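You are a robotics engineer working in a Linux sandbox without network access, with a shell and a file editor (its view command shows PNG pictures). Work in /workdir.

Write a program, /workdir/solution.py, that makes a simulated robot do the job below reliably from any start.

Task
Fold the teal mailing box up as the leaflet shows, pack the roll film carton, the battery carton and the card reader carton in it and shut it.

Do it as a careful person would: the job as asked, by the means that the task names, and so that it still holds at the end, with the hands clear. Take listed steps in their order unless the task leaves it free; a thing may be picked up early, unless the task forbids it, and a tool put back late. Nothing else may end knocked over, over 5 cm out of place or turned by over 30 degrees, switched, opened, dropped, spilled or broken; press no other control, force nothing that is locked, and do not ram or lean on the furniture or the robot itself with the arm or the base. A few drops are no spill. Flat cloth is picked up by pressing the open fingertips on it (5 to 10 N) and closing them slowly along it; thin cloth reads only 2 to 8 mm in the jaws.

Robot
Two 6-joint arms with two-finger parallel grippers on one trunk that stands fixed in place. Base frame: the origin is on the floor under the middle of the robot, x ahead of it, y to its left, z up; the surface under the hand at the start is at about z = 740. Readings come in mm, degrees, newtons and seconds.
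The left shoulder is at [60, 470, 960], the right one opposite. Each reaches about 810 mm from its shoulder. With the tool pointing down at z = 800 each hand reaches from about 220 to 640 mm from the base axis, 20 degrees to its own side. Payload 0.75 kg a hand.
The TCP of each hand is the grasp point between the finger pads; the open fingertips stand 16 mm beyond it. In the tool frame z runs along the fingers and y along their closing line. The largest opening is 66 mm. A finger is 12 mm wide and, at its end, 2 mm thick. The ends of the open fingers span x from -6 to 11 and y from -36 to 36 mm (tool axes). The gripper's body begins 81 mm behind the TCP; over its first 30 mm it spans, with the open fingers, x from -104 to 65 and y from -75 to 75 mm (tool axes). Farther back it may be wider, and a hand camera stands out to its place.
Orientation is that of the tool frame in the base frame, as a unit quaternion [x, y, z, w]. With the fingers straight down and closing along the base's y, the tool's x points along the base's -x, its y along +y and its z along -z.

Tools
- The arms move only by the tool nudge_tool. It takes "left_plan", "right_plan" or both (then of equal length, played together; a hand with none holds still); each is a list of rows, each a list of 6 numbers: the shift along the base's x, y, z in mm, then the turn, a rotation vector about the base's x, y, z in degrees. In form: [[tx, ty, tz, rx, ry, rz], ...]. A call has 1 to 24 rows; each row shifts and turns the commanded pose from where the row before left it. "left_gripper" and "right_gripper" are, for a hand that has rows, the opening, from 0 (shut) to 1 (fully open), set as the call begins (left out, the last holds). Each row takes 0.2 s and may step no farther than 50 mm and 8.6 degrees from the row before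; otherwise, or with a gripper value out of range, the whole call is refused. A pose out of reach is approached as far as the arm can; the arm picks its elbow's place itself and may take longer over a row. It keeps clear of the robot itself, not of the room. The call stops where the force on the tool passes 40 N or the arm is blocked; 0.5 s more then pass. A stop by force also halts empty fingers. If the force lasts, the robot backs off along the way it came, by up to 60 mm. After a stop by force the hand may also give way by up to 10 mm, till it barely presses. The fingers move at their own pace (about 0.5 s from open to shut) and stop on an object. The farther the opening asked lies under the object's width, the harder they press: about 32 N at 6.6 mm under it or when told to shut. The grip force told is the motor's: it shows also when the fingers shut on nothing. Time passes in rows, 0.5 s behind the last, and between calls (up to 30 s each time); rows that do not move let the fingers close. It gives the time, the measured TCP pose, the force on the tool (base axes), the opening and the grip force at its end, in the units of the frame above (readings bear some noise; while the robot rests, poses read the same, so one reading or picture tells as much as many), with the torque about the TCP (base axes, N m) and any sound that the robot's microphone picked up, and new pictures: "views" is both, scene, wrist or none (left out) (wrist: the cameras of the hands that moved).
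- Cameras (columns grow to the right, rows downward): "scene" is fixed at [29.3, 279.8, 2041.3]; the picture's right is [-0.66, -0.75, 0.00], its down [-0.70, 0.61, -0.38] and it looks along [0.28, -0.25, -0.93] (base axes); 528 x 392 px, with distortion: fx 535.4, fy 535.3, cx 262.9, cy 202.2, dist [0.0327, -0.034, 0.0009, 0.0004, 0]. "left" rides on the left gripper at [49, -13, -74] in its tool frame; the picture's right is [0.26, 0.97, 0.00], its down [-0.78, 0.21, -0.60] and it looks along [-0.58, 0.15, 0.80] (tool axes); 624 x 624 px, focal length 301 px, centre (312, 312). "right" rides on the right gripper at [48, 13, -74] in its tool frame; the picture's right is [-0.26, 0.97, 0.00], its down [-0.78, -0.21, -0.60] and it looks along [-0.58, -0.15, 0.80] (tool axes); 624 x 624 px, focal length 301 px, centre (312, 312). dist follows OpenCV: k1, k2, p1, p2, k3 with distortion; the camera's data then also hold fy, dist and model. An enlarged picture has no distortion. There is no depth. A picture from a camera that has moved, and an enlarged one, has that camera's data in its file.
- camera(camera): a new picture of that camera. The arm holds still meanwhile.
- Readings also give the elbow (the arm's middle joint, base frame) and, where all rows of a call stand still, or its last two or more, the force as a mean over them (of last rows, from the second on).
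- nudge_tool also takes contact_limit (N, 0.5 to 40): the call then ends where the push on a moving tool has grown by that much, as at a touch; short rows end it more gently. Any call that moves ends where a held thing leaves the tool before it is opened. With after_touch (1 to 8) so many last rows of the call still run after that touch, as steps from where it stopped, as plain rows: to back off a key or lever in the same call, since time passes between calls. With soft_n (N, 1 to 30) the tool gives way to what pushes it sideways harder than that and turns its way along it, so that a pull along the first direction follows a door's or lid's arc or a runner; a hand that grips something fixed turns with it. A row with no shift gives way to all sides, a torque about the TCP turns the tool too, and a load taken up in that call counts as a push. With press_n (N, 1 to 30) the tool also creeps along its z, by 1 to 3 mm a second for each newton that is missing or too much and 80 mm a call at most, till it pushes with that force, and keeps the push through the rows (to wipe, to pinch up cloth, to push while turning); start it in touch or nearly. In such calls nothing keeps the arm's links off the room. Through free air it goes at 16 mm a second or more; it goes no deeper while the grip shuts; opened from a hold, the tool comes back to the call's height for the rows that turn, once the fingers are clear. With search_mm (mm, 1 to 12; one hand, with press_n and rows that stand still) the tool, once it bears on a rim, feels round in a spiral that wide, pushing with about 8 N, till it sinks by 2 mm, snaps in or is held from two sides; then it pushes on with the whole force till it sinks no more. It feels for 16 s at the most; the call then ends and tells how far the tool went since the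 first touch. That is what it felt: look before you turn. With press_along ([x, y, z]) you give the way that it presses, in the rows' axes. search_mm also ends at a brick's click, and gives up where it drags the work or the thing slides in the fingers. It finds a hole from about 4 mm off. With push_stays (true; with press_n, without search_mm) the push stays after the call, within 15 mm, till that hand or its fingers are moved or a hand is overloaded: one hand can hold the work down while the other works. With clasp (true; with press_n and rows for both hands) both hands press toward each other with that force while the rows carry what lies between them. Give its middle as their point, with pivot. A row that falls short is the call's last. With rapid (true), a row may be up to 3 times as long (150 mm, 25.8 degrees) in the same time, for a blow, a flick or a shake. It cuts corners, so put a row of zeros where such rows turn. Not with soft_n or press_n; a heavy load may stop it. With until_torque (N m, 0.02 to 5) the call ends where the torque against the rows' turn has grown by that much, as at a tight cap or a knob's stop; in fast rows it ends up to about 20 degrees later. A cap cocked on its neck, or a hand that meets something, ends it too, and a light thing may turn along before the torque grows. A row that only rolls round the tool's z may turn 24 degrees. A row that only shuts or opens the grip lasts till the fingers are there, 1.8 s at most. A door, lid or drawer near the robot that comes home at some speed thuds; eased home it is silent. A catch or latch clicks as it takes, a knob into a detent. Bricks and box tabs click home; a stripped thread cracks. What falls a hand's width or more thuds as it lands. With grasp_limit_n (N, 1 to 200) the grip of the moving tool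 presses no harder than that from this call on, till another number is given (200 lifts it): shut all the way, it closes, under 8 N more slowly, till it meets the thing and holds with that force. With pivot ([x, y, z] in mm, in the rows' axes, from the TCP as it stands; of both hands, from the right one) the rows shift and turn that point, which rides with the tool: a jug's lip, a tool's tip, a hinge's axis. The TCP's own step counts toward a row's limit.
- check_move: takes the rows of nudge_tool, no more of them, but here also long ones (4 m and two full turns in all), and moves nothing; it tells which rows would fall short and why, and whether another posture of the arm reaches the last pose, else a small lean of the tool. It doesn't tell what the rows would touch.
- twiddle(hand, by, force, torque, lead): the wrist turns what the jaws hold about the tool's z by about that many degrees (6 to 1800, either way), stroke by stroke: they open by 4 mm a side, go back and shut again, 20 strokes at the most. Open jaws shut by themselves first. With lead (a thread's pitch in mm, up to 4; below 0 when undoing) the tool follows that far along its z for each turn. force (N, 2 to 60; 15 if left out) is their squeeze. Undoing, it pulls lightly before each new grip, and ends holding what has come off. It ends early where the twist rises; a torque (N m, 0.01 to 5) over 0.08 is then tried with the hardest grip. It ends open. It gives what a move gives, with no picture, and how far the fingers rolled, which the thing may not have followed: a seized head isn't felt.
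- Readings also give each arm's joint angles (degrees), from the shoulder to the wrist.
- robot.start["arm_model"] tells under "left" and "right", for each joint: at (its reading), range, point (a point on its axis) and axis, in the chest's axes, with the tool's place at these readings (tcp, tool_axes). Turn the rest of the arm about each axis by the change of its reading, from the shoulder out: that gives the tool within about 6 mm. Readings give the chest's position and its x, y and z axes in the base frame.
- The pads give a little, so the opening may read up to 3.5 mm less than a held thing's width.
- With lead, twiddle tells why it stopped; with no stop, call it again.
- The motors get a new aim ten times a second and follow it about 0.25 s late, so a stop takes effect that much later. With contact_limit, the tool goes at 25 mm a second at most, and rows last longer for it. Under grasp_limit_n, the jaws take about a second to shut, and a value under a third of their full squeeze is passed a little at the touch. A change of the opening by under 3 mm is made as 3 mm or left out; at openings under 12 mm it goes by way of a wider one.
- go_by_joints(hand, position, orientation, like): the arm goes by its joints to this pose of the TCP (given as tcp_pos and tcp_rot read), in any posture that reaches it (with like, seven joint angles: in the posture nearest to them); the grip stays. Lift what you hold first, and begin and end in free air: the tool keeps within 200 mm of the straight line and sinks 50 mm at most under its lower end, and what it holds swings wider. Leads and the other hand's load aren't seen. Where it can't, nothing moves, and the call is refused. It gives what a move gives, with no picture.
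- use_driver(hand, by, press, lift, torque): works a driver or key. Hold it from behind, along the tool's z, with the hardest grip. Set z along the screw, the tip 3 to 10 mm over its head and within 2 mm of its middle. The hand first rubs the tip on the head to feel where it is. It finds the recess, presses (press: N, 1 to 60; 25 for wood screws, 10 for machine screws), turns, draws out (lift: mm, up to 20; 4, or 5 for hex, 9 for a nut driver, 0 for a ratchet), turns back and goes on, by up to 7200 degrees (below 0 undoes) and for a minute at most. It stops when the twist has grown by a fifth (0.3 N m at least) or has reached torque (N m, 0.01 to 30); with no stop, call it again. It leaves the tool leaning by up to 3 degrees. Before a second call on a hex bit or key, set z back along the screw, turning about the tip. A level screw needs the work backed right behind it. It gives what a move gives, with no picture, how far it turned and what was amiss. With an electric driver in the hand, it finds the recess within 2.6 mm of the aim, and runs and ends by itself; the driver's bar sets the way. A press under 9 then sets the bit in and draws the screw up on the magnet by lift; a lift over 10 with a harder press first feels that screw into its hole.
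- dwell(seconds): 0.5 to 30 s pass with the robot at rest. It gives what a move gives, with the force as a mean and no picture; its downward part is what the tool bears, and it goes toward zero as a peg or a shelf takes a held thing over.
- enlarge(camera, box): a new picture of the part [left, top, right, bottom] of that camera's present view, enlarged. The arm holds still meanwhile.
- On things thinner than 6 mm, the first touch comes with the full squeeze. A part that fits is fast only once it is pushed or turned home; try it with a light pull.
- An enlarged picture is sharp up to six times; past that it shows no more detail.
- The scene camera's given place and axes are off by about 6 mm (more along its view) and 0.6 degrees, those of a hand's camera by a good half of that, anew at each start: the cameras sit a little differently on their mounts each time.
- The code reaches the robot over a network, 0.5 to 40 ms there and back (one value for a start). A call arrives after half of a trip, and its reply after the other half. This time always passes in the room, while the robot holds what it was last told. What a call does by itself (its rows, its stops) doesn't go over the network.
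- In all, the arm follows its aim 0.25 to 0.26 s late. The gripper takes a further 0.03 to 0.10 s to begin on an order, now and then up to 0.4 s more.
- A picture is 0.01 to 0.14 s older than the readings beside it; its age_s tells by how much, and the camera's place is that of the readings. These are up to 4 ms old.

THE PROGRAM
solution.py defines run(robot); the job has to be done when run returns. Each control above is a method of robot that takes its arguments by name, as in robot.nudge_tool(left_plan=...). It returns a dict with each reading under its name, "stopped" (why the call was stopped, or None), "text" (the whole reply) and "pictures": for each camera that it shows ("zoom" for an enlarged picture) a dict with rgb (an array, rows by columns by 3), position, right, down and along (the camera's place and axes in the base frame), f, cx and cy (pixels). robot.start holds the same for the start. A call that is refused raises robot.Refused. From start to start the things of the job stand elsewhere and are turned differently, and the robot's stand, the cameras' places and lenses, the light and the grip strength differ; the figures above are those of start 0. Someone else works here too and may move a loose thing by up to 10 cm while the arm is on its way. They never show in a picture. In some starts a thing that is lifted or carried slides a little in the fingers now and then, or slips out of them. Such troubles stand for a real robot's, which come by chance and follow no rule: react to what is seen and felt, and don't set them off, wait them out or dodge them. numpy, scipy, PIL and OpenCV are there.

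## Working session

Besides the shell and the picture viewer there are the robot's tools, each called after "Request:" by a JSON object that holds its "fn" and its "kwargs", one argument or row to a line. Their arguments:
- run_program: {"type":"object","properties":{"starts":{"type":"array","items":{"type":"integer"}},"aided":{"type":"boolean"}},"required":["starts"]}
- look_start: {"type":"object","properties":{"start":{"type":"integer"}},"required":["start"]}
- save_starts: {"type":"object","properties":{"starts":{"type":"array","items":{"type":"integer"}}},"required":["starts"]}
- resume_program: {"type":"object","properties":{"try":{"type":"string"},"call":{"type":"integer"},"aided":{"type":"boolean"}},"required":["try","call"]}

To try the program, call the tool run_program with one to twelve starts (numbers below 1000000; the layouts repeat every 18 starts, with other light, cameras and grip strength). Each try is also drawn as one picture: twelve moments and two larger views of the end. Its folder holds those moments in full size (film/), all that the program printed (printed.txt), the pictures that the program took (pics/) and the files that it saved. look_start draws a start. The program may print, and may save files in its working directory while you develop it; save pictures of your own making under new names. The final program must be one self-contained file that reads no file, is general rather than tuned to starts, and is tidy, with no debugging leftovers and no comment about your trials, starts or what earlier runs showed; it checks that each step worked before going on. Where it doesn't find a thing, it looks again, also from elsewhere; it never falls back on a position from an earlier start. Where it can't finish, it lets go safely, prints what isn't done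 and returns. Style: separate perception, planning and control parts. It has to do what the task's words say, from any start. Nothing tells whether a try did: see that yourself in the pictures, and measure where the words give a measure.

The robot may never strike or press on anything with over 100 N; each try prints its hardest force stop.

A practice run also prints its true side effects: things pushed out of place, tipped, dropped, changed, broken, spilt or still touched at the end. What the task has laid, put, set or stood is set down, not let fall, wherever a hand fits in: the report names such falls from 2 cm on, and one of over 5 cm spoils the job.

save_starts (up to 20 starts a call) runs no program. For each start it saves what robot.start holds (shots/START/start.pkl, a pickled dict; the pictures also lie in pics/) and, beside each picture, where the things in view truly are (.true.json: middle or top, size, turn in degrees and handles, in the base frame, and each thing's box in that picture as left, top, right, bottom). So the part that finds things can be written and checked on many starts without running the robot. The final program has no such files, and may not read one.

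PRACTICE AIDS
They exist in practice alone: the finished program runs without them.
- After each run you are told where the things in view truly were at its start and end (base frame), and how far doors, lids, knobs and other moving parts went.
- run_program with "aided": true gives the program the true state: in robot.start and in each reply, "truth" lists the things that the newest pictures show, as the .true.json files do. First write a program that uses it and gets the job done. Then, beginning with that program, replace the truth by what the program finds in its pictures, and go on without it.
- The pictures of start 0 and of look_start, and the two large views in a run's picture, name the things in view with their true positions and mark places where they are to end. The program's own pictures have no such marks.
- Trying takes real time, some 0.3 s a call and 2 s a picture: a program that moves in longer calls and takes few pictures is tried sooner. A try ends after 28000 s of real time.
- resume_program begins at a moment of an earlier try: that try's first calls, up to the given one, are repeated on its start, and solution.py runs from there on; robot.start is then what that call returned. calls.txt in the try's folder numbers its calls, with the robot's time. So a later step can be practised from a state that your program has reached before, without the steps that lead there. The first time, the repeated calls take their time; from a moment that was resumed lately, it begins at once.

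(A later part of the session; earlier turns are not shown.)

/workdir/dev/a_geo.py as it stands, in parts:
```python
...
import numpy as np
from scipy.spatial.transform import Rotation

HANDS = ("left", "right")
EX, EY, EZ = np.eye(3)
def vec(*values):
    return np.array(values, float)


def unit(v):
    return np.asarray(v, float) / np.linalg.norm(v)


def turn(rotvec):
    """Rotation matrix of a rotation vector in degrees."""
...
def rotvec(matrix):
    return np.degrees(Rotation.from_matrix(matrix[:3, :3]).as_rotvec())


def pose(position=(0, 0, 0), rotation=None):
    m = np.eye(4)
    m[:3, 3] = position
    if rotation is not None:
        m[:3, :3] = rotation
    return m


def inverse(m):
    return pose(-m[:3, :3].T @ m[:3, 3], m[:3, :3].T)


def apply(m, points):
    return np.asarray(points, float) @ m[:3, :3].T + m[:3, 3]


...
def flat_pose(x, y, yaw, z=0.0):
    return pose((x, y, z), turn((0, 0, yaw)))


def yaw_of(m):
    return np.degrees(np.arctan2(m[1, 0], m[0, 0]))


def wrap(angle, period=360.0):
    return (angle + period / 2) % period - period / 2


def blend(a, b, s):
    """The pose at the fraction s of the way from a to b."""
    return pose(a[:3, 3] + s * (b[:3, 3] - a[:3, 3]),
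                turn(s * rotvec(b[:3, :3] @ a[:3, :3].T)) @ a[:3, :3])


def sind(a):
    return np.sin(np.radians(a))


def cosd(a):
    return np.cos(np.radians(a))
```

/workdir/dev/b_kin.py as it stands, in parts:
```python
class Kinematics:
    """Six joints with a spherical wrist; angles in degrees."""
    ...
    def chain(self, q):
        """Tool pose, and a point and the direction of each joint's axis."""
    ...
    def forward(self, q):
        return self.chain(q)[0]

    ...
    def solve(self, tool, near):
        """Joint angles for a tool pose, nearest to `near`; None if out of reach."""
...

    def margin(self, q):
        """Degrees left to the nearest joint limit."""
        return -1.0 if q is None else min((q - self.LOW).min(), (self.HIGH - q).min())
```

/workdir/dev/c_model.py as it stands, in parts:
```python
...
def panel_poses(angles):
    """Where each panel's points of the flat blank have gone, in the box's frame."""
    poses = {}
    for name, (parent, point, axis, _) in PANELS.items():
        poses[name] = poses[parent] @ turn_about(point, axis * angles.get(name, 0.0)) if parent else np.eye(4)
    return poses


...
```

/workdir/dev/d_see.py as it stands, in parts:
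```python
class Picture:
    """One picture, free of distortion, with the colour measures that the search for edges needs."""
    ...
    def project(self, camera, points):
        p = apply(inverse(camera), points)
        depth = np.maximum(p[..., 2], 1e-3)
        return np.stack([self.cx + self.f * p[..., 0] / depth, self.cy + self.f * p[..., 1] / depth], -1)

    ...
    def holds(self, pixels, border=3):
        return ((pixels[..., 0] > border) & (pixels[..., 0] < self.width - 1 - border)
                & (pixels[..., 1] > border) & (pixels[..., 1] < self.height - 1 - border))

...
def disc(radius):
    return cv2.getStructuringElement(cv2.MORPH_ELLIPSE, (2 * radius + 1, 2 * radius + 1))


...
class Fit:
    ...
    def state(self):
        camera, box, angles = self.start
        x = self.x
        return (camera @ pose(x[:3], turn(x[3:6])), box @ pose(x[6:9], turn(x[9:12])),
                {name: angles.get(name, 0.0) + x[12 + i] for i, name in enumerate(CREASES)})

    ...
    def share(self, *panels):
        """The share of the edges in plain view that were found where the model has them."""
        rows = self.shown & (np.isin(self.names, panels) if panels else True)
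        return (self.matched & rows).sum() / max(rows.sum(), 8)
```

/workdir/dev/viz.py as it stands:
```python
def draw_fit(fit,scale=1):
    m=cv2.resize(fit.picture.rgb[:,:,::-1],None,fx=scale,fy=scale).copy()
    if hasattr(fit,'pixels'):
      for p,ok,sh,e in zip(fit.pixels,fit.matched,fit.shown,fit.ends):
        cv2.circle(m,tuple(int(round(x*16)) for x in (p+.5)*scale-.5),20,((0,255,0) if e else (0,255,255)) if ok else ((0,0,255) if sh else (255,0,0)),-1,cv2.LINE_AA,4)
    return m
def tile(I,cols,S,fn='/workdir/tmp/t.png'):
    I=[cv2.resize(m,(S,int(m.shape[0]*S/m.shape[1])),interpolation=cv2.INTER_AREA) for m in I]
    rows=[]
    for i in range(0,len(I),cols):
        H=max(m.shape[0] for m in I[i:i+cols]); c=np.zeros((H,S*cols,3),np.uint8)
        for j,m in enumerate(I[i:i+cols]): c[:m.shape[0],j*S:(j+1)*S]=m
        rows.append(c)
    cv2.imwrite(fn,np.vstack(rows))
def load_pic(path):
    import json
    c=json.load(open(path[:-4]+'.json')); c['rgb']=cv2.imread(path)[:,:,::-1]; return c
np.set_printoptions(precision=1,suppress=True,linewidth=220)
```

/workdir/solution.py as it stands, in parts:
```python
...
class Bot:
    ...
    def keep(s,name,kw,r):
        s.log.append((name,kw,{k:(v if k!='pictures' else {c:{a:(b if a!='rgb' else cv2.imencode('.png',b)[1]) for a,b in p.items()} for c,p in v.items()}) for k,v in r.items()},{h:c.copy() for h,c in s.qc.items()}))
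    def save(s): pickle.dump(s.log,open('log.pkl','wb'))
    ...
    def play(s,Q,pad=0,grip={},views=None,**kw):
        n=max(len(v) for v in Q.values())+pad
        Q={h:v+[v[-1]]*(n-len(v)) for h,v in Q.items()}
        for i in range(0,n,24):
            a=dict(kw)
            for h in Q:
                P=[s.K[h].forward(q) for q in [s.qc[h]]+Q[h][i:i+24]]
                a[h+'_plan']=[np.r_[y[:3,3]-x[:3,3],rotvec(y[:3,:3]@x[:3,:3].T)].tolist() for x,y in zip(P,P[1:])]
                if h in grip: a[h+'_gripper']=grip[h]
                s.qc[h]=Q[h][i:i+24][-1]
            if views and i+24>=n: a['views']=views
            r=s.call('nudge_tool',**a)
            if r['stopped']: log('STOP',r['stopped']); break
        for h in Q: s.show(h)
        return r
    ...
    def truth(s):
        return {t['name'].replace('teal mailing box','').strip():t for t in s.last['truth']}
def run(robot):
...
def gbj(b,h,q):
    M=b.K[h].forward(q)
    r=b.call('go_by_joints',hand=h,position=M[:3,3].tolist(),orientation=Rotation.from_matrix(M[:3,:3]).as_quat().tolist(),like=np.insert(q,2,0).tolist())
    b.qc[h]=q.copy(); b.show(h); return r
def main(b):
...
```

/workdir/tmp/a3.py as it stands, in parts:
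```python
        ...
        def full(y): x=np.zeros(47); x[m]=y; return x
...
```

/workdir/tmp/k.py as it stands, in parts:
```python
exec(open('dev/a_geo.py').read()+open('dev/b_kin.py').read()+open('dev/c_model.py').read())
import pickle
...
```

View /workdir/tmp/t.png

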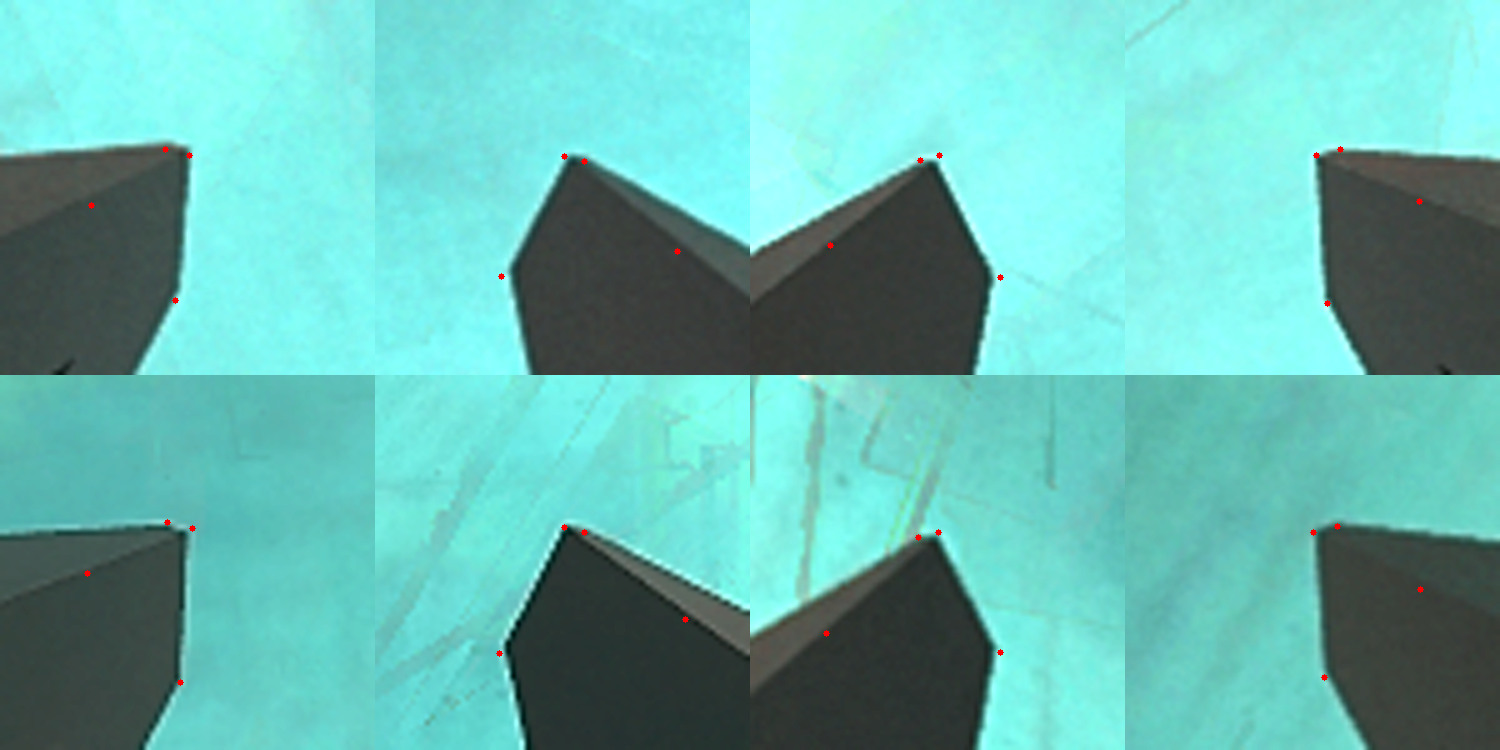

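```bash
cd /workdir && python3 - <<'EOF'
s=open('dev/b_kin.py').read()
s=s.replace('''    def margin(self, q):''','''    def weight_torques(self, q):
        """The torques (N m) that the arm's own weight puts on its joints."""
        tool, points, axes = self.chain(q)
        masses = (((points[1] + points[2]) / 2, 0.8, 2), ((points[2] + points[3]) / 2, 0.55, 3),
                  (apply(tool, (-12, 0, -110)), 0.75, 6))
        torques = np.zeros(6)
        for centre, mass, joints in masses:
            moments = np.cross(centre - points[:joints], (0, 0, -9.81e-3 * mass))
            torques[:joints] += (moments * axes[:joints]).sum(1)
        return torques

    def margin(self, q):''')
open('dev/b_kin.py','w').write(s)
EOF
cat > dev/e_find.py <<'EOF'
def silhouette(picture, camera, box, angles, origin, scale, size):
    """The card as the camera sees it, drawn on a map of the table."""
    mask = np.zeros((size, size), np.uint8)
    eye = camera[:3, 3]
    for name, m in panel_poses(angles).items():
        outline = PANELS[name][3]
        p = apply(box @ m, np.c_[outline, np.full(len(outline), CARD / 2)])
        p = eye + (p - eye) * (box[2, 3] - eye[2]) / (p[:, 2:] - eye[2])
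        cv2.fillPoly(mask, [np.round((p[:, 1::-1] - origin[::-1]) / scale * 16).astype(np.int32)], 1, shift=4)
    return mask


def table_map(picture, camera, image, z, low, high, scale):
    """An image resampled onto the level z; rows run along x and columns along y. Also tells what is in view."""
    x, y = np.meshgrid(np.arange(low[0], high[0], scale), np.arange(low[1], high[1], scale), indexing="ij")
    points = np.stack([x, y, np.full(x.shape, z)], -1)
    pixels = picture.project(camera, points).astype(np.float32)
    values = cv2.remap(image.astype(np.float32), pixels[..., 0], pixels[..., 1], cv2.INTER_LINEAR)
    return values, picture.holds(pixels, 0)


def search_box(picture, camera, angles, z, yaws, scale=4.0, half=400.0):
    """The pose on the table at which the card's silhouette covers the teal in the picture best."""
    low, high = vec(150, -250) - half, vec(650, 450) + half
    evidence = np.where(picture.teal, 1.0, np.where(picture.hidden, 0.0, -1.0))
    evidence, in_view = table_map(picture, camera, evidence, z, low, high, scale)
    evidence *= in_view
    middle, best = vec(380, 100), (-np.inf, None)
    for yaw in yaws:
        shape = silhouette(picture, camera, flat_pose(*middle, yaw, z), angles, middle - half, scale,
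                           int(2 * half / scale))
        template = 2.0 * shape - cv2.dilate(shape, disc(4))
        _, score, _, (column, row) = cv2.minMaxLoc(
            cv2.matchTemplate(evidence, template.astype(np.float32), cv2.TM_CCORR))
        if score > best[0]:
            best = score, flat_pose(*(low + half + scale * vec(row, column)), yaw, z)
    return best[1]


def spread_of(camera=(0, 0), box=(0, 0), lift=(0, 0), **angles):
    """Covariance for a Fit from the deviations of the camera (mm, degrees), of the box along the table,
    of the box off the table, and of the creases."""
    sigma = np.r_[[camera[0]] * 3, [camera[1]] * 3, box[0], box[0], lift[0], lift[1], lift[1], box[1],
                  [angles.get(name, 0.0) for name in CREASES]]
    return np.diag(sigma ** 2)


def nominal_mount(hand):
    s = -1 if hand == "left" else 1
    axes = np.array([[-0.2562 * s, 0.9666, 0], [-0.776, -0.206 * s, -0.596], [-0.5763, -0.1526 * s, 0.8028]])
    return pose((48.8, 12.85 * s, -73.05), Rotation.from_matrix(axes.T).as_matrix())


class ArmModel:
    """How an arm and its camera truly stand for given joint readings."""

    PRIOR = np.r_[0.7, 0.5, 0.5, 3, 3, 3, [3] * 3, [0.3] * 3, 3, 3, 1.5]

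    def __init__(self, hand, errors=np.zeros(15)):
        self.errors = errors
        self.offset = errors[:6]
        self.mount = nominal_mount(hand) @ pose(errors[6:9], turn(errors[9:12]))
        self.kin = Kinematics(hand)
        self.kin.shoulder = self.kin.shoulder + errors[12:]

    def camera(self, readings):
        return self.kin.forward(readings + self.offset) @ self.mount


def calibrate(sightings, box):
    """Fits both arms' errors and the blank's pose to sightings (hand, joint readings, camera pose in the
    blank's frame, its covariance). Returns the arms' models, the blank's pose and each sighting's misfit."""
    noise = np.diag(vec(0.3, 0.3, 0.3, 0.07, 0.07, 0.07) ** 2)
    weights = [np.linalg.cholesky(np.linalg.inv(0.1 * s[3] + noise)).T for s in sightings]
    prior = np.r_[ArmModel.PRIOR, ArmModel.PRIOR, 15, 15, 2, 3]

    def unpack(x):
        models = {hand: ArmModel(hand, x[15 * i:15 * i + 15]) for i, hand in enumerate(HANDS)}
        return models, box @ pose(x[30:33], turn(EZ * x[33]))

    def misfits(x):
        models, blank = unpack(x)
        gaps = [inverse(blank @ seen) @ models[hand].camera(readings) for hand, readings, seen, _ in sightings]
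        return np.array([w @ np.r_[gap[:3, 3], rotvec(gap)] for w, gap in zip(weights, gaps)])

    x = least_squares(lambda x: np.r_[misfits(x).ravel(), x / prior], np.zeros(len(prior)), x_scale=prior,
                      loss="soft_l1", f_scale=2.0, ftol=1e-4).x
    return *unpack(x), np.linalg.norm(misfits(x), axis=1)


EOF
sed -i 's/^from scipy.spatial.transform import Rotation/from scipy.optimize import least_squares\nfrom scipy.spatial.transform import Rotation/' dev/a_geo.py
cat > dev/g_rig.py <<'EOF'
class Trouble(Exception):
    """A step could not be done."""


class Arm:
    """One arm's state. Its paths are lists of true joint angles, one for each row of 0.2 s."""

    SAG = vec(0, 0.203, 0.088, 0.705, 0.6, 0)
    REST = vec(0, 0.147, 0.086, 0, 0, 0)
    FRICTION = vec(0.138, 0.57, 0.076, 0.106, 0.238, 0.168)
    LOAD_FRICTION = vec(0, 0.084, 0.102, 0, 0, 0)

    def __init__(self, hand):
        self.hand = hand
        self.told = Kinematics(hand)
        self.model = ArmModel(hand)
        self.readings = self.sent = self.wanted = None
        self.heading = np.ones(6)
        self.opening, self.force = 66.0, np.zeros(3)

    def update(self, reply):
        q = np.delete(reply[self.hand + "_joint angles"], 2)
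        told = pose(reply[self.hand + "_tcp_pos"], Rotation.from_quat(reply[self.hand + "_tcp_rot"]).as_matrix())
        finer = self.told.solve(told, q)
        self.readings = (finer + q) / 2 if finer is not None and np.abs(finer - q).max() < 0.5 else q
        self.opening, self.force = reply[self.hand + "_opening"], np.array(reply[self.hand + "_force"])

    @property
    def kin(self):
        return self.model.kin

    @property
    def joints(self):
        return self.readings + self.model.offset

    @property
    def aim(self):
        return self.wanted + self.model.offset

    @property
    def tool(self):
        return self.kin.forward(self.joints)

    @property
    def aimed_tool(self):
        return self.kin.forward(self.aim)

    def command(self, joints):
        """The joint command that brings the soft joints to these angles against weight and friction."""
        wanted = joints - self.model.offset
        step = wanted - self.wanted
        self.heading = np.where(np.abs(step) > 0.004, np.sign(step), self.heading)
        self.wanted = wanted
        load = self.told.weight_torques(wanted)
        drag = self.FRICTION + self.LOAD_FRICTION * np.abs(load)
        return wanted - self.SAG * load - self.REST + self.heading * drag

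    def rows(self, path):
        rows = []
        for joints in path:
            command = self.command(joints)
            a, b = self.told.forward(self.sent), self.told.forward(command)
            row = np.r_[b[:3, 3] - a[:3, 3], rotvec(b[:3, :3] @ a[:3, :3].T)]
            excess = max(np.linalg.norm(row[:3]) / 49.5, np.linalg.norm(row[3:]) / 8.5)
            if excess > 1:
                row /= excess
                command = self.told.solve(pose(a[:3, 3] + row[:3], turn(row[3:]) @ a[:3, :3]), command)
            rows.append(row.tolist())
            self.sent = command
        return rows

    def line(self, poses, speed=150.0, start=None):
        """A path along straight lines through these tool poses."""
        q = self.aim if start is None else start
        a, path = self.kin.forward(q), []
        for b in poses:
            steps = max(np.linalg.norm(b[:3, 3] - a[:3, 3]) / (0.2 * speed),
                        np.linalg.norm(rotvec(b[:3, :3] @ a[:3, :3].T)) / min(6.0, 2.0 + 0.04 * speed), 0.5)
            steps = int(np.ceil(steps - 0.05))
            for i in range(steps):
                q = self.kin.solve(blend(a, b, (i + 1) / steps), q)
                if self.kin.margin(q) < 2:
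                    raise Trouble(f"the {self.hand} hand can't reach {b[:3, 3].round()}")
                path.append(q)
            a = b
        return path

    def swing(self, goal, start=None):
        """A path that is straight in the joints."""
        start = self.aim if start is None else start
        poses = [self.kin.forward(start + s * (goal - start)) for s in np.linspace(0, 1, 13)]
        steps = max(max(np.linalg.norm(b[:3, 3] - a[:3, 3]) / 36, np.linalg.norm(rotvec(b @ inverse(a))) / 7)
                    for a, b in zip(poses, poses[1:])) * 12
        steps = int(max(steps, np.abs(goal - start).max() / 10)) + 1
        return [start + (goal - start) * (i + 1) / steps for i in range(steps)]


class Rig:
    """Talks to the robot."""

    def __init__(self, robot):
        self.robot = robot
        self.arms = {hand: Arm(hand) for hand in HANDS}
        self.note(robot.start)

    def note(self, reply):
        self.reply = reply
        for arm in self.arms.values():
            if arm.hand + "_tcp_pos" in reply:
                arm.update(reply)
        return reply

    def call(self, name, **arguments):
        return self.note(getattr(self.robot, name)(**arguments))

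    def jump(self, hand, joints):
        """Goes by the joints, which also makes the commanded pose known."""
        arm = self.arms[hand]
        arm.wanted = arm.readings
        command = arm.command(joints)
        goal = arm.told.forward(command)
        self.call("go_by_joints", hand=hand, position=goal[:3, 3].tolist(),
                  orientation=Rotation.from_matrix(goal[:3, :3]).as_quat().tolist(),
                  like=np.insert(command, 2, 0).tolist())
        arm.sent = command

    def play(self, paths, openings=None, rest=0, **options):
        """Plays the hands' paths together, with the fingers set to these openings (mm) as they begin."""
        paths = {hand: list(paths.get(hand) or [self.arms[hand].aim]) for hand in {**paths, **(openings or {})}}
        length = max(map(len, paths.values())) + rest
        for first in range(0, length, 24):
            arguments = dict(options)
            for hand, path in paths.items():
                path += [path[-1]] * (length - len(path))
                arguments[hand + "_plan"] = self.arms[hand].rows(path[first:first + 24])
                if hand in (openings or {}):
                    arguments[hand + "_gripper"] = min(openings[hand] / 66.0, 1.0)
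            reply = self.call("nudge_tool", **arguments)
            if reply["stopped"] or "short by" in reply["text"]:
                raise Trouble("a move was cut short: " + str(reply["stopped"] or "out of reach"))

    def picture(self, camera):
        return Picture(self.call("camera", camera=camera)["pictures"][camera])

    def close_up(self, camera_pose, points):
        """The scene camera's enlarged picture of these points."""
        whole = self.robot.start["pictures"]["scene"]
        height, width = whole["rgb"].shape[:2]
        p = apply(inverse(camera_pose), points)
        pixels = p[:, :2] / p[:, 2:] * whole["f"] + (whole["cx"], whole["cy"])
        low = np.clip(pixels.min(0) - 6, 0, (width - 40, height - 40))
        high = np.clip(pixels.max(0) + 6, low + 40, (width, height))
        return Picture(self.call("enlarge", camera="scene", box=[int(v) for v in (*low, *high)])["pictures"]["zoom"])


EOF
cat > dev/h_plan.py <<'EOF'
def facing(z, x):
    """Tool axes with the fingers along z and the tool's x as near to x as may be."""
    z = unit(z)
    y = unit(np.cross(z, x))
    return np.stack([np.cross(y, z), y, z], 1)


def leaning(heading, lean, roll=0.0):
    """Tool axes: fingers down but tipped by `lean` toward the compass direction `heading`, the camera on the
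    side they come from, then rolled about the fingers."""
    return turn(EZ * heading) @ turn(EY * -lean) @ np.diag([-1.0, 1, -1]) @ turn(EZ * roll)


def placed(point, axes, tool_point=(3, 0, 16)):
    """The tool pose with these axes that puts a point of the tool (the tip of the shut fingers) at a place."""
    return pose(np.asarray(point, float) - axes @ tool_point, axes)


READY = vec(30, 10, 100, 0, 60, 0)


def posture(arm, tool):
    """Joint angles for a tool pose with the wrist bent the usual way; None if there are none."""
    q = arm.kin.solve(tool, READY)
    if q is not None and q[4] < 0:
        q = np.r_[q[:3], wrap(q[3] + 180), -q[4], wrap(q[5] + 180)]
    if q is not None:
        q[3:] = wrap(q[3:])
    return q if arm.kin.margin(q) > 4 else None


def bearing(arm, point):
    return np.degrees(np.arctan2(*(np.asarray(point)[1::-1] - arm.kin.shoulder[1::-1])))


def parked(arm):
    point = vec(300, -480 * arm.kin.sign, 980)
    return posture(arm, placed(point, leaning(bearing(arm, point), 0)))


def survey_postures(arm, box):
    """Postures from which the hand's camera sees the flat blank from many sides."""
    middle = apply(box, (0, 50, 0))
    middle[:2] = np.clip(middle[:2], (280, -50), (400, 200))
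    heading = bearing(arm, middle)
    postures = []
    for swing, lean, roll, height in ((0, 5, 0, 130), (70, 35, 0, 70), (40, 20, 130, 90), (0, 45, 170, 80),
                                      (0, 25, 70, 60), (-70, 35, 40, 80), (-60, 30, -90, 120), (0, 40, -140, 60)):
        axes = leaning(heading + swing, lean, roll - swing)
        sight = axes @ nominal_mount(arm.hand)[:3, 2]
        tip = middle + height * EZ - np.r_[unit(sight[:2]) * min(90, -height * np.hypot(*sight[:2]) / sight[2]), 0]
        for back in range(0, 200, 10):
            point = tip - back * vec(cosd(heading), sind(heading), 0)
            point[0] = min(point[0], 390)
            q = posture(arm, placed(point, axes))
            if q is not None and q[2] > 35 and 15 < q[4] < 115:
                postures.append(q)
                break
    return postures


EOF
cat > dev/i_job.py <<'EOF'
class Job:
    def __init__(self, robot):
        self.rig = Rig(robot)
        self.arms = self.rig.arms
        self.scene = Picture(robot.start["pictures"]["scene"]).told_pose
        self.box = None
        self.angles = dict.fromkeys(CREASES, 0.0)

    def corners(self, margin=0.0):
        points = np.concatenate([apply(self.box @ m, np.c_[PANELS[name][3], np.zeros(len(PANELS[name][3]))])
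                                 for name, m in panel_poses(self.angles).items()])
        return np.concatenate([points + margin * vec(x, y, 0) for x in (-1, 1) for y in (-1, 1)])

    def find_blank(self):
        whole = self.rig.picture("scene")
        self.box = search_box(whole, self.scene, self.angles, TABLE_Z, range(0, 360, 4))
        picture = self.rig.close_up(self.scene, self.corners(15))
        fit = Fit(picture, self.scene, self.box, {}, spread_of(camera=(6, 0.6), box=(5, 2))).run((24, 12, 6, 4))
        show(fit, "blank")
        self.box = fit.state()[1]
        return fit

    def survey(self):
        for hand, arm in self.arms.items():
            self.rig.jump(hand, parked(arm))
        overview = self.find_blank()
        sightings = []
        for hand, arm in self.arms.items():
            errors = np.eye(4)
            for i, q in enumerate(survey_postures(arm, self.box)):
                self.rig.play({hand: arm.swing(q)}, rest=2, views="wrist")
                picture = Picture(self.rig.reply["pictures"][hand])
                guess = arm.model.camera(arm.readings)
                fit = Fit(picture, guess @ errors, self.box, {}, spread_of(camera=(8, 4))).run((40, 30, 16, 8, 4))
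                show(fit, hand)
                if fit.share() > 0.7:
                    errors = inverse(guess) @ fit.state()[0]
                    sightings.append((hand, arm.readings, inverse(self.box) @ fit.state()[0], fit.spread()[:6, :6]))
            self.rig.play({hand: arm.swing(parked(arm))})
        models, box, misfit = calibrate(sightings, self.box)
        log('misfit', misfit, [m.errors for m in models.values()], box[:3, 3], yaw_of(box))
        for hand, arm in self.arms.items():
            arm.model = models[hand]
        self.box = box
        guess = box @ inverse(overview.state()[1]) @ overview.state()[0]
        self.scene = Fit(overview.picture, guess, box, {}, spread_of(camera=(6, 0.6))).run((6, 4)).state()[0]

    def look(self, camera="scene", reaches=(20, 10, 5, 4), slack=(6, 3), **loose):
        if camera == "scene":
            picture, where, sure = self.rig.close_up(self.scene, self.corners(15)), self.scene, (0.1, 0.01)
        else:
            arm = self.arms[camera]
            picture, where, sure = self.rig.picture(camera), arm.model.camera(arm.readings), (0.5, 0.15)
        spread = spread_of(camera=sure, box=slack, lift=(0.3, 0.2), **{**dict.fromkeys(CREASES, 1.5), **loose})
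        fit = Fit(picture, where, self.box, self.angles, spread).run(reaches)
        _, box, self.angles = fit.state()
        self.box = flat_pose(*box[:2, 3], yaw_of(box), self.box[2, 3])
        show(fit, camera)
        return fit


EOF
cat > dev/z_dev.py <<'EOF'
import pickle,time,base64,os
np.set_printoptions(precision=1,suppress=True,linewidth=220)
LOG=open('log.txt','w'); CALLS=[]; RIG=[None]
def log(*a): print(*a,file=LOG,flush=True)
def truth(): return {t['name'].replace('teal mailing box','').strip():t for t in RIG[0].reply.get('truth',[])}
SHORT={'left side':'sideL','right side':'sideR','left front ear':'earFL','right front ear':'earFR','left back ear':'earBL','right back ear':'earBR','front wall':'front','wall top':'top','inner wall':'inner','back wall':'back','lid':'lid','lid flap':'flap','left lid wing':'wingL','right lid wing':'wingR'}
def tstr():
    T=truth()
    return ('TRUE '+str(T['']['centre'])+str(T['']['yaw'])+'/'+str(T['']['tilt'])+' '+' '.join(f"{SHORT[n]}={t['now']:.0f}" for n,t in T.items() if n in SHORT and abs(t['now'])>1.5)) if '' in T else ''
def ncall(): return len(CALLS)+BASE[0]
BASE=[0]
def show(fit,name):
    _,b,a=fit.state()
    log(f'#{ncall()} fit {name} share {fit.share():.2f} n {fit.matched.sum()} box',b[:3,3],round(yaw_of(b),1),' '.join(f'{k}={v:.0f}' for k,v in a.items() if abs(v)>2),tstr())
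    os.makedirs('fits',exist_ok=True); cv2.imwrite(f'fits/{ncall():03d}_{name}.jpg',draw_fit(fit))
    pickle.dump((fit.start,fit.prior,CALLS[-1][2].get('pictures')),open(f'fits/{ncall():03d}_{name}.pkl','wb'))
_call=Rig.call
def call(self,name,**kw):
    r=_call(self,name,**kw); RIG[0]=self
    CALLS.append((name,kw,{k:(v if k!='pictures' else {c:{a:(b if a!='rgb' else cv2.imencode('.png',b)[1]) for a,b in p.items()} for c,p in v.items()}) for k,v in r.items()},{h:(a.sent,a.wanted,a.heading) for h,a in self.arms.items()}))
    known=('t:','left_','right_','chest','left joints','right joints')
    if name in('nudge_tool','go_by_joints','dwell'):
        for l in r['text'].split('\n'):
            if not l.startswith(known): log(f'#{ncall()} !!',l[:200])
    return r
Rig.call=call
def tip(job,h,pt=(3,0,16),tag=''):
    a=job.arms[h]; p=apply(inverse(job.box)@a.tool,pt); w=apply(inverse(job.box)@a.aimed_tool,pt)
    log(f'#{ncall()} {tag} {h} tip',p,'err',p-w,'F',a.force@job.box[:3,:3],'o',a.opening,tstr())
def checkpoint(job,name):
    r=job.rig.robot; rep=job.rig.reply; job.rig.robot=None; job.rig.reply=None
    st={k:v for k,v in job.__dict__.items() if k!='rig'}
    st['arms']={h:{**{k:v for k,v in a.__dict__.items() if k not in('model','told')},'errors':a.model.errors} for h,a in job.arms.items()}
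    scene=dict(r.start['pictures']['scene']) if not SCENE else SCENE[0]; scene=dict(scene); scene['rgb']=np.zeros(scene['rgb'].shape[:2]+(0,),'u1')
    pickle.dump((ncall(),st,scene),open(f'ck_{name}.pkl','wb')); job.rig.robot=r; job.rig.reply=rep
    log('CHECKPOINT',name,ncall())
SCENE=[]
def restore(robot,blob):
    n,st,scene=pickle.loads(base64.b64decode(blob)); BASE[0]=n; SCENE.append(scene)
    job=Job.__new__(Job); job.rig=Rig.__new__(Rig); job.rig.robot=robot; job.rig.arms={h:Arm(h) for h in HANDS}; job.rig.reply=robot.start
    robot.start.setdefault('pictures',{})['scene']=scene
    arms=st.pop('arms'); job.__dict__.update(st); job.arms=job.rig.arms
    for h,a in arms.items():
        job.arms[h].model=ArmModel(h,a.pop('errors')); job.arms[h].__dict__.update(a)
    RIG[0]=job.rig
    return job
def run(robot):
    t=time.time()
    try: main(restore(robot,BLOB) if 'BLOB' in globals() else Job(robot))
    except Trouble as e: log('TROUBLE',e); print('TROUBLE',e)
    finally: pickle.dump(CALLS,open('log.pkl','wb')); log('real s',round(time.time()-t))
EOF
cat > mk.sh <<'EOF'
#!/bin/bash
# usage: mk.sh main.py [checkpoint.pkl]
cd /workdir/dev; cat [a-y]_*.py viz.py z_dev.py "$1" > ../solution.py
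if [ -n "$2" ]; then echo "BLOB='$(base64 -w0 /workdir/runs/$2)'" >> ../solution.py; python3 -c "
import pickle;print('resume at call',pickle.load(open('/workdir/runs/$2','rb'))[0])"; fi
python3 -m py_compile ../solution.py
EOF
cat > dev/off.py <<'EOF'
import glob,time,pickle,sys
exec(''.join(open(f).read() for f in sorted(glob.glob('/workdir/dev/[a-y]_*.py'))+['/workdir/dev/viz.py']))
def rundir(run): return sorted(glob.glob('/workdir/runs/'+('' if run=='last' else run)+'*'))[-1]
def loadlog(run): return pickle.load(open(rundir(run)+'/log.pkl','rb'))
def pic(p):
    p=dict(p); p['rgb']=cv2.imdecode(p['rgb'],1); return Picture(p)
def meas(r,h): return pose(r[h+'_tcp_pos'],Rotation.from_quat(r[h+'_tcp_rot']).as_matrix())
def joints(r,h):
    a=Arm(h); a.update(r); return a.readings
EOF
cat > tmp/t1.py <<'EOF'
exec(open('dev/off.py').read())
import json
for i in range(18):
    P=Picture(pickle.load(open(f'shots/{i}/start.pkl','rb'))['pictures']['scene'])
    t=time.time(); b=search_box(P,P.told_pose,{},740,range(0,360,4))
    T=json.load(open(f'shots/{i}/pics/000_scene.true.json'))['things'][0]
    print(i,b[:2,3],round(yaw_of(b)),T['centre'],T['yaw'],round(time.time()-t,1),[len(survey_postures(Arm(h),b)) for h in HANDS])
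for h in HANDS: print(np.array(survey_postures(Arm(h),b)),parked(Arm(h)))
EOF
python3 tmp/t1.py
```

```text
0 [402.  78.] -36 [409.0, 68.0, 741.0] -37.0 0.8 [6, 7]
1 [362. 110.] -12 [360.0, 111.0, 741.0] -12.0 0.6 [7, 8]
2 [346. 102.] -32 [366.0, 97.0, 741.0] -34.0 0.6 [6, 8]
3 [434. -22.] 12 [429.0, -24.0, 741.0] 10.0 0.6 [7, 7]
4 [482. 138.] 28 [487.0, 131.0, 741.0] 26.0 0.6 [7, 8]
5 [350.  78.] -4 [352.0, 77.0, 741.0] -2.0 0.6 [6, 7]
6 [342. 114.] -32 [329.0, 103.0, 741.0] -32.0 0.6 [7, 8]
7 [306. 122.] -16 [304.0, 108.0, 741.0] -18.0 0.6 [8, 8]
8 [386. 178.] -20 [382.0, 172.0, 741.0] -18.0 0.8 [7, 8]
9 [398.  78.] -24 [394.0, 89.0, 741.0] -24.0 0.7 [6, 7]
10 [386. 134.] 28 [398.0, 139.0, 741.0] 28.0 0.7 [7, 8]
11 [394. 126.] 0 [389.0, 128.0, 741.0] 2.0 1.0 [7, 8]
12 [442. 142.] -8 [437.0, 149.0, 741.0] -8.0 0.6 [7, 8]
13 [358. 138.] -8 [341.0, 126.0, 741.0] -11.0 0.6 [8, 8]
14 [390. 126.] 24 [398.0, 127.0, 741.0] 25.0 0.8 [7, 8]
15 [302. 210.] 92 [346.0, 163.0, 741.0] -180.0 1.0 [8, 8]
16 [390.  86.] 0 [400.0, 106.0, 741.0] -1.0 1.2 [6, 8]
17 [334. 114.] 12 [329.0, 125.0, 741.0] 13.0 1.1 [7, 7]
[[  53.3   -0.2  125.9   -0.5   49.3    4.2]
 [  75.2   32.    98.8  -40.9   60.6 -169.9]
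 [  55.4    1.4  137.4  -29.2   30.3  -19.9]
 [  44.3   10.4  145.5  170.1   21.1   15.7]
 [  25.9   30.2   99.8   41.4   59.9  132. ]
 [  22.7    5.8  127.1   39.1   52.4  -82.6]
 [  56.7    0.1  170.6 -170.8   30.8  -42.3]] [ -2.4 -20.5 123.2   0.   77.3   0. ]
[[  69.5   51.9   40.5   -0.2   82.5    2.1]
 [  47.3   62.5   38.8   35.5   80.9 -166.6]
 [  66.4   56.    42.7   14.2   66.6   45. ]
 [  72.2   54.3   53.3   -2.8   47.5   76.3]
 [  82.    61.3   39.3  -35.7   78.2 -158.2]
 [  83.6   55.6   40.6  -29.8   77.7   51.1]
 [  63.8   49.3   69.9    6.5   20.9 -148.8]] [ -2.4 -20.5 123.2   0.   77.3   0. ]
```

```bash
cd /workdir; cat mk.sh; wc -l dev/*.py
```

```text
#!/bin/bash
# usage: mk.sh main.py [checkpoint.pkl]
cd /workdir/dev; cat [a-y]_*.py viz.py z_dev.py "$1" > ../solution.py
if [ -n "$2" ]; then echo "BLOB='$(base64 -w0 /workdir/runs/$2)'" >> ../solution.py; python3 -c "
import pickle;print('resume at call',pickle.load(open('/workdir/runs/$2','rb'))[0])"; fi
python3 -m py_compile ../solution.py
   78 dev/a_geo.py
   70 dev/b_kin.py
   80 dev/c_model.py
  196 dev/d_see.py
   25 dev/e1.py
   32 dev/e2.py
   30 dev/e3.py
   90 dev/e_find.py
  155 dev/g_rig.py
   61 dev/h_plan.py
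   61 dev/i_job.py
   63 dev/lib0.py
   73 dev/lib1.py
    9 dev/off.py
   18 dev/viz.py
   51 dev/z_dev.py
 1092 total
```

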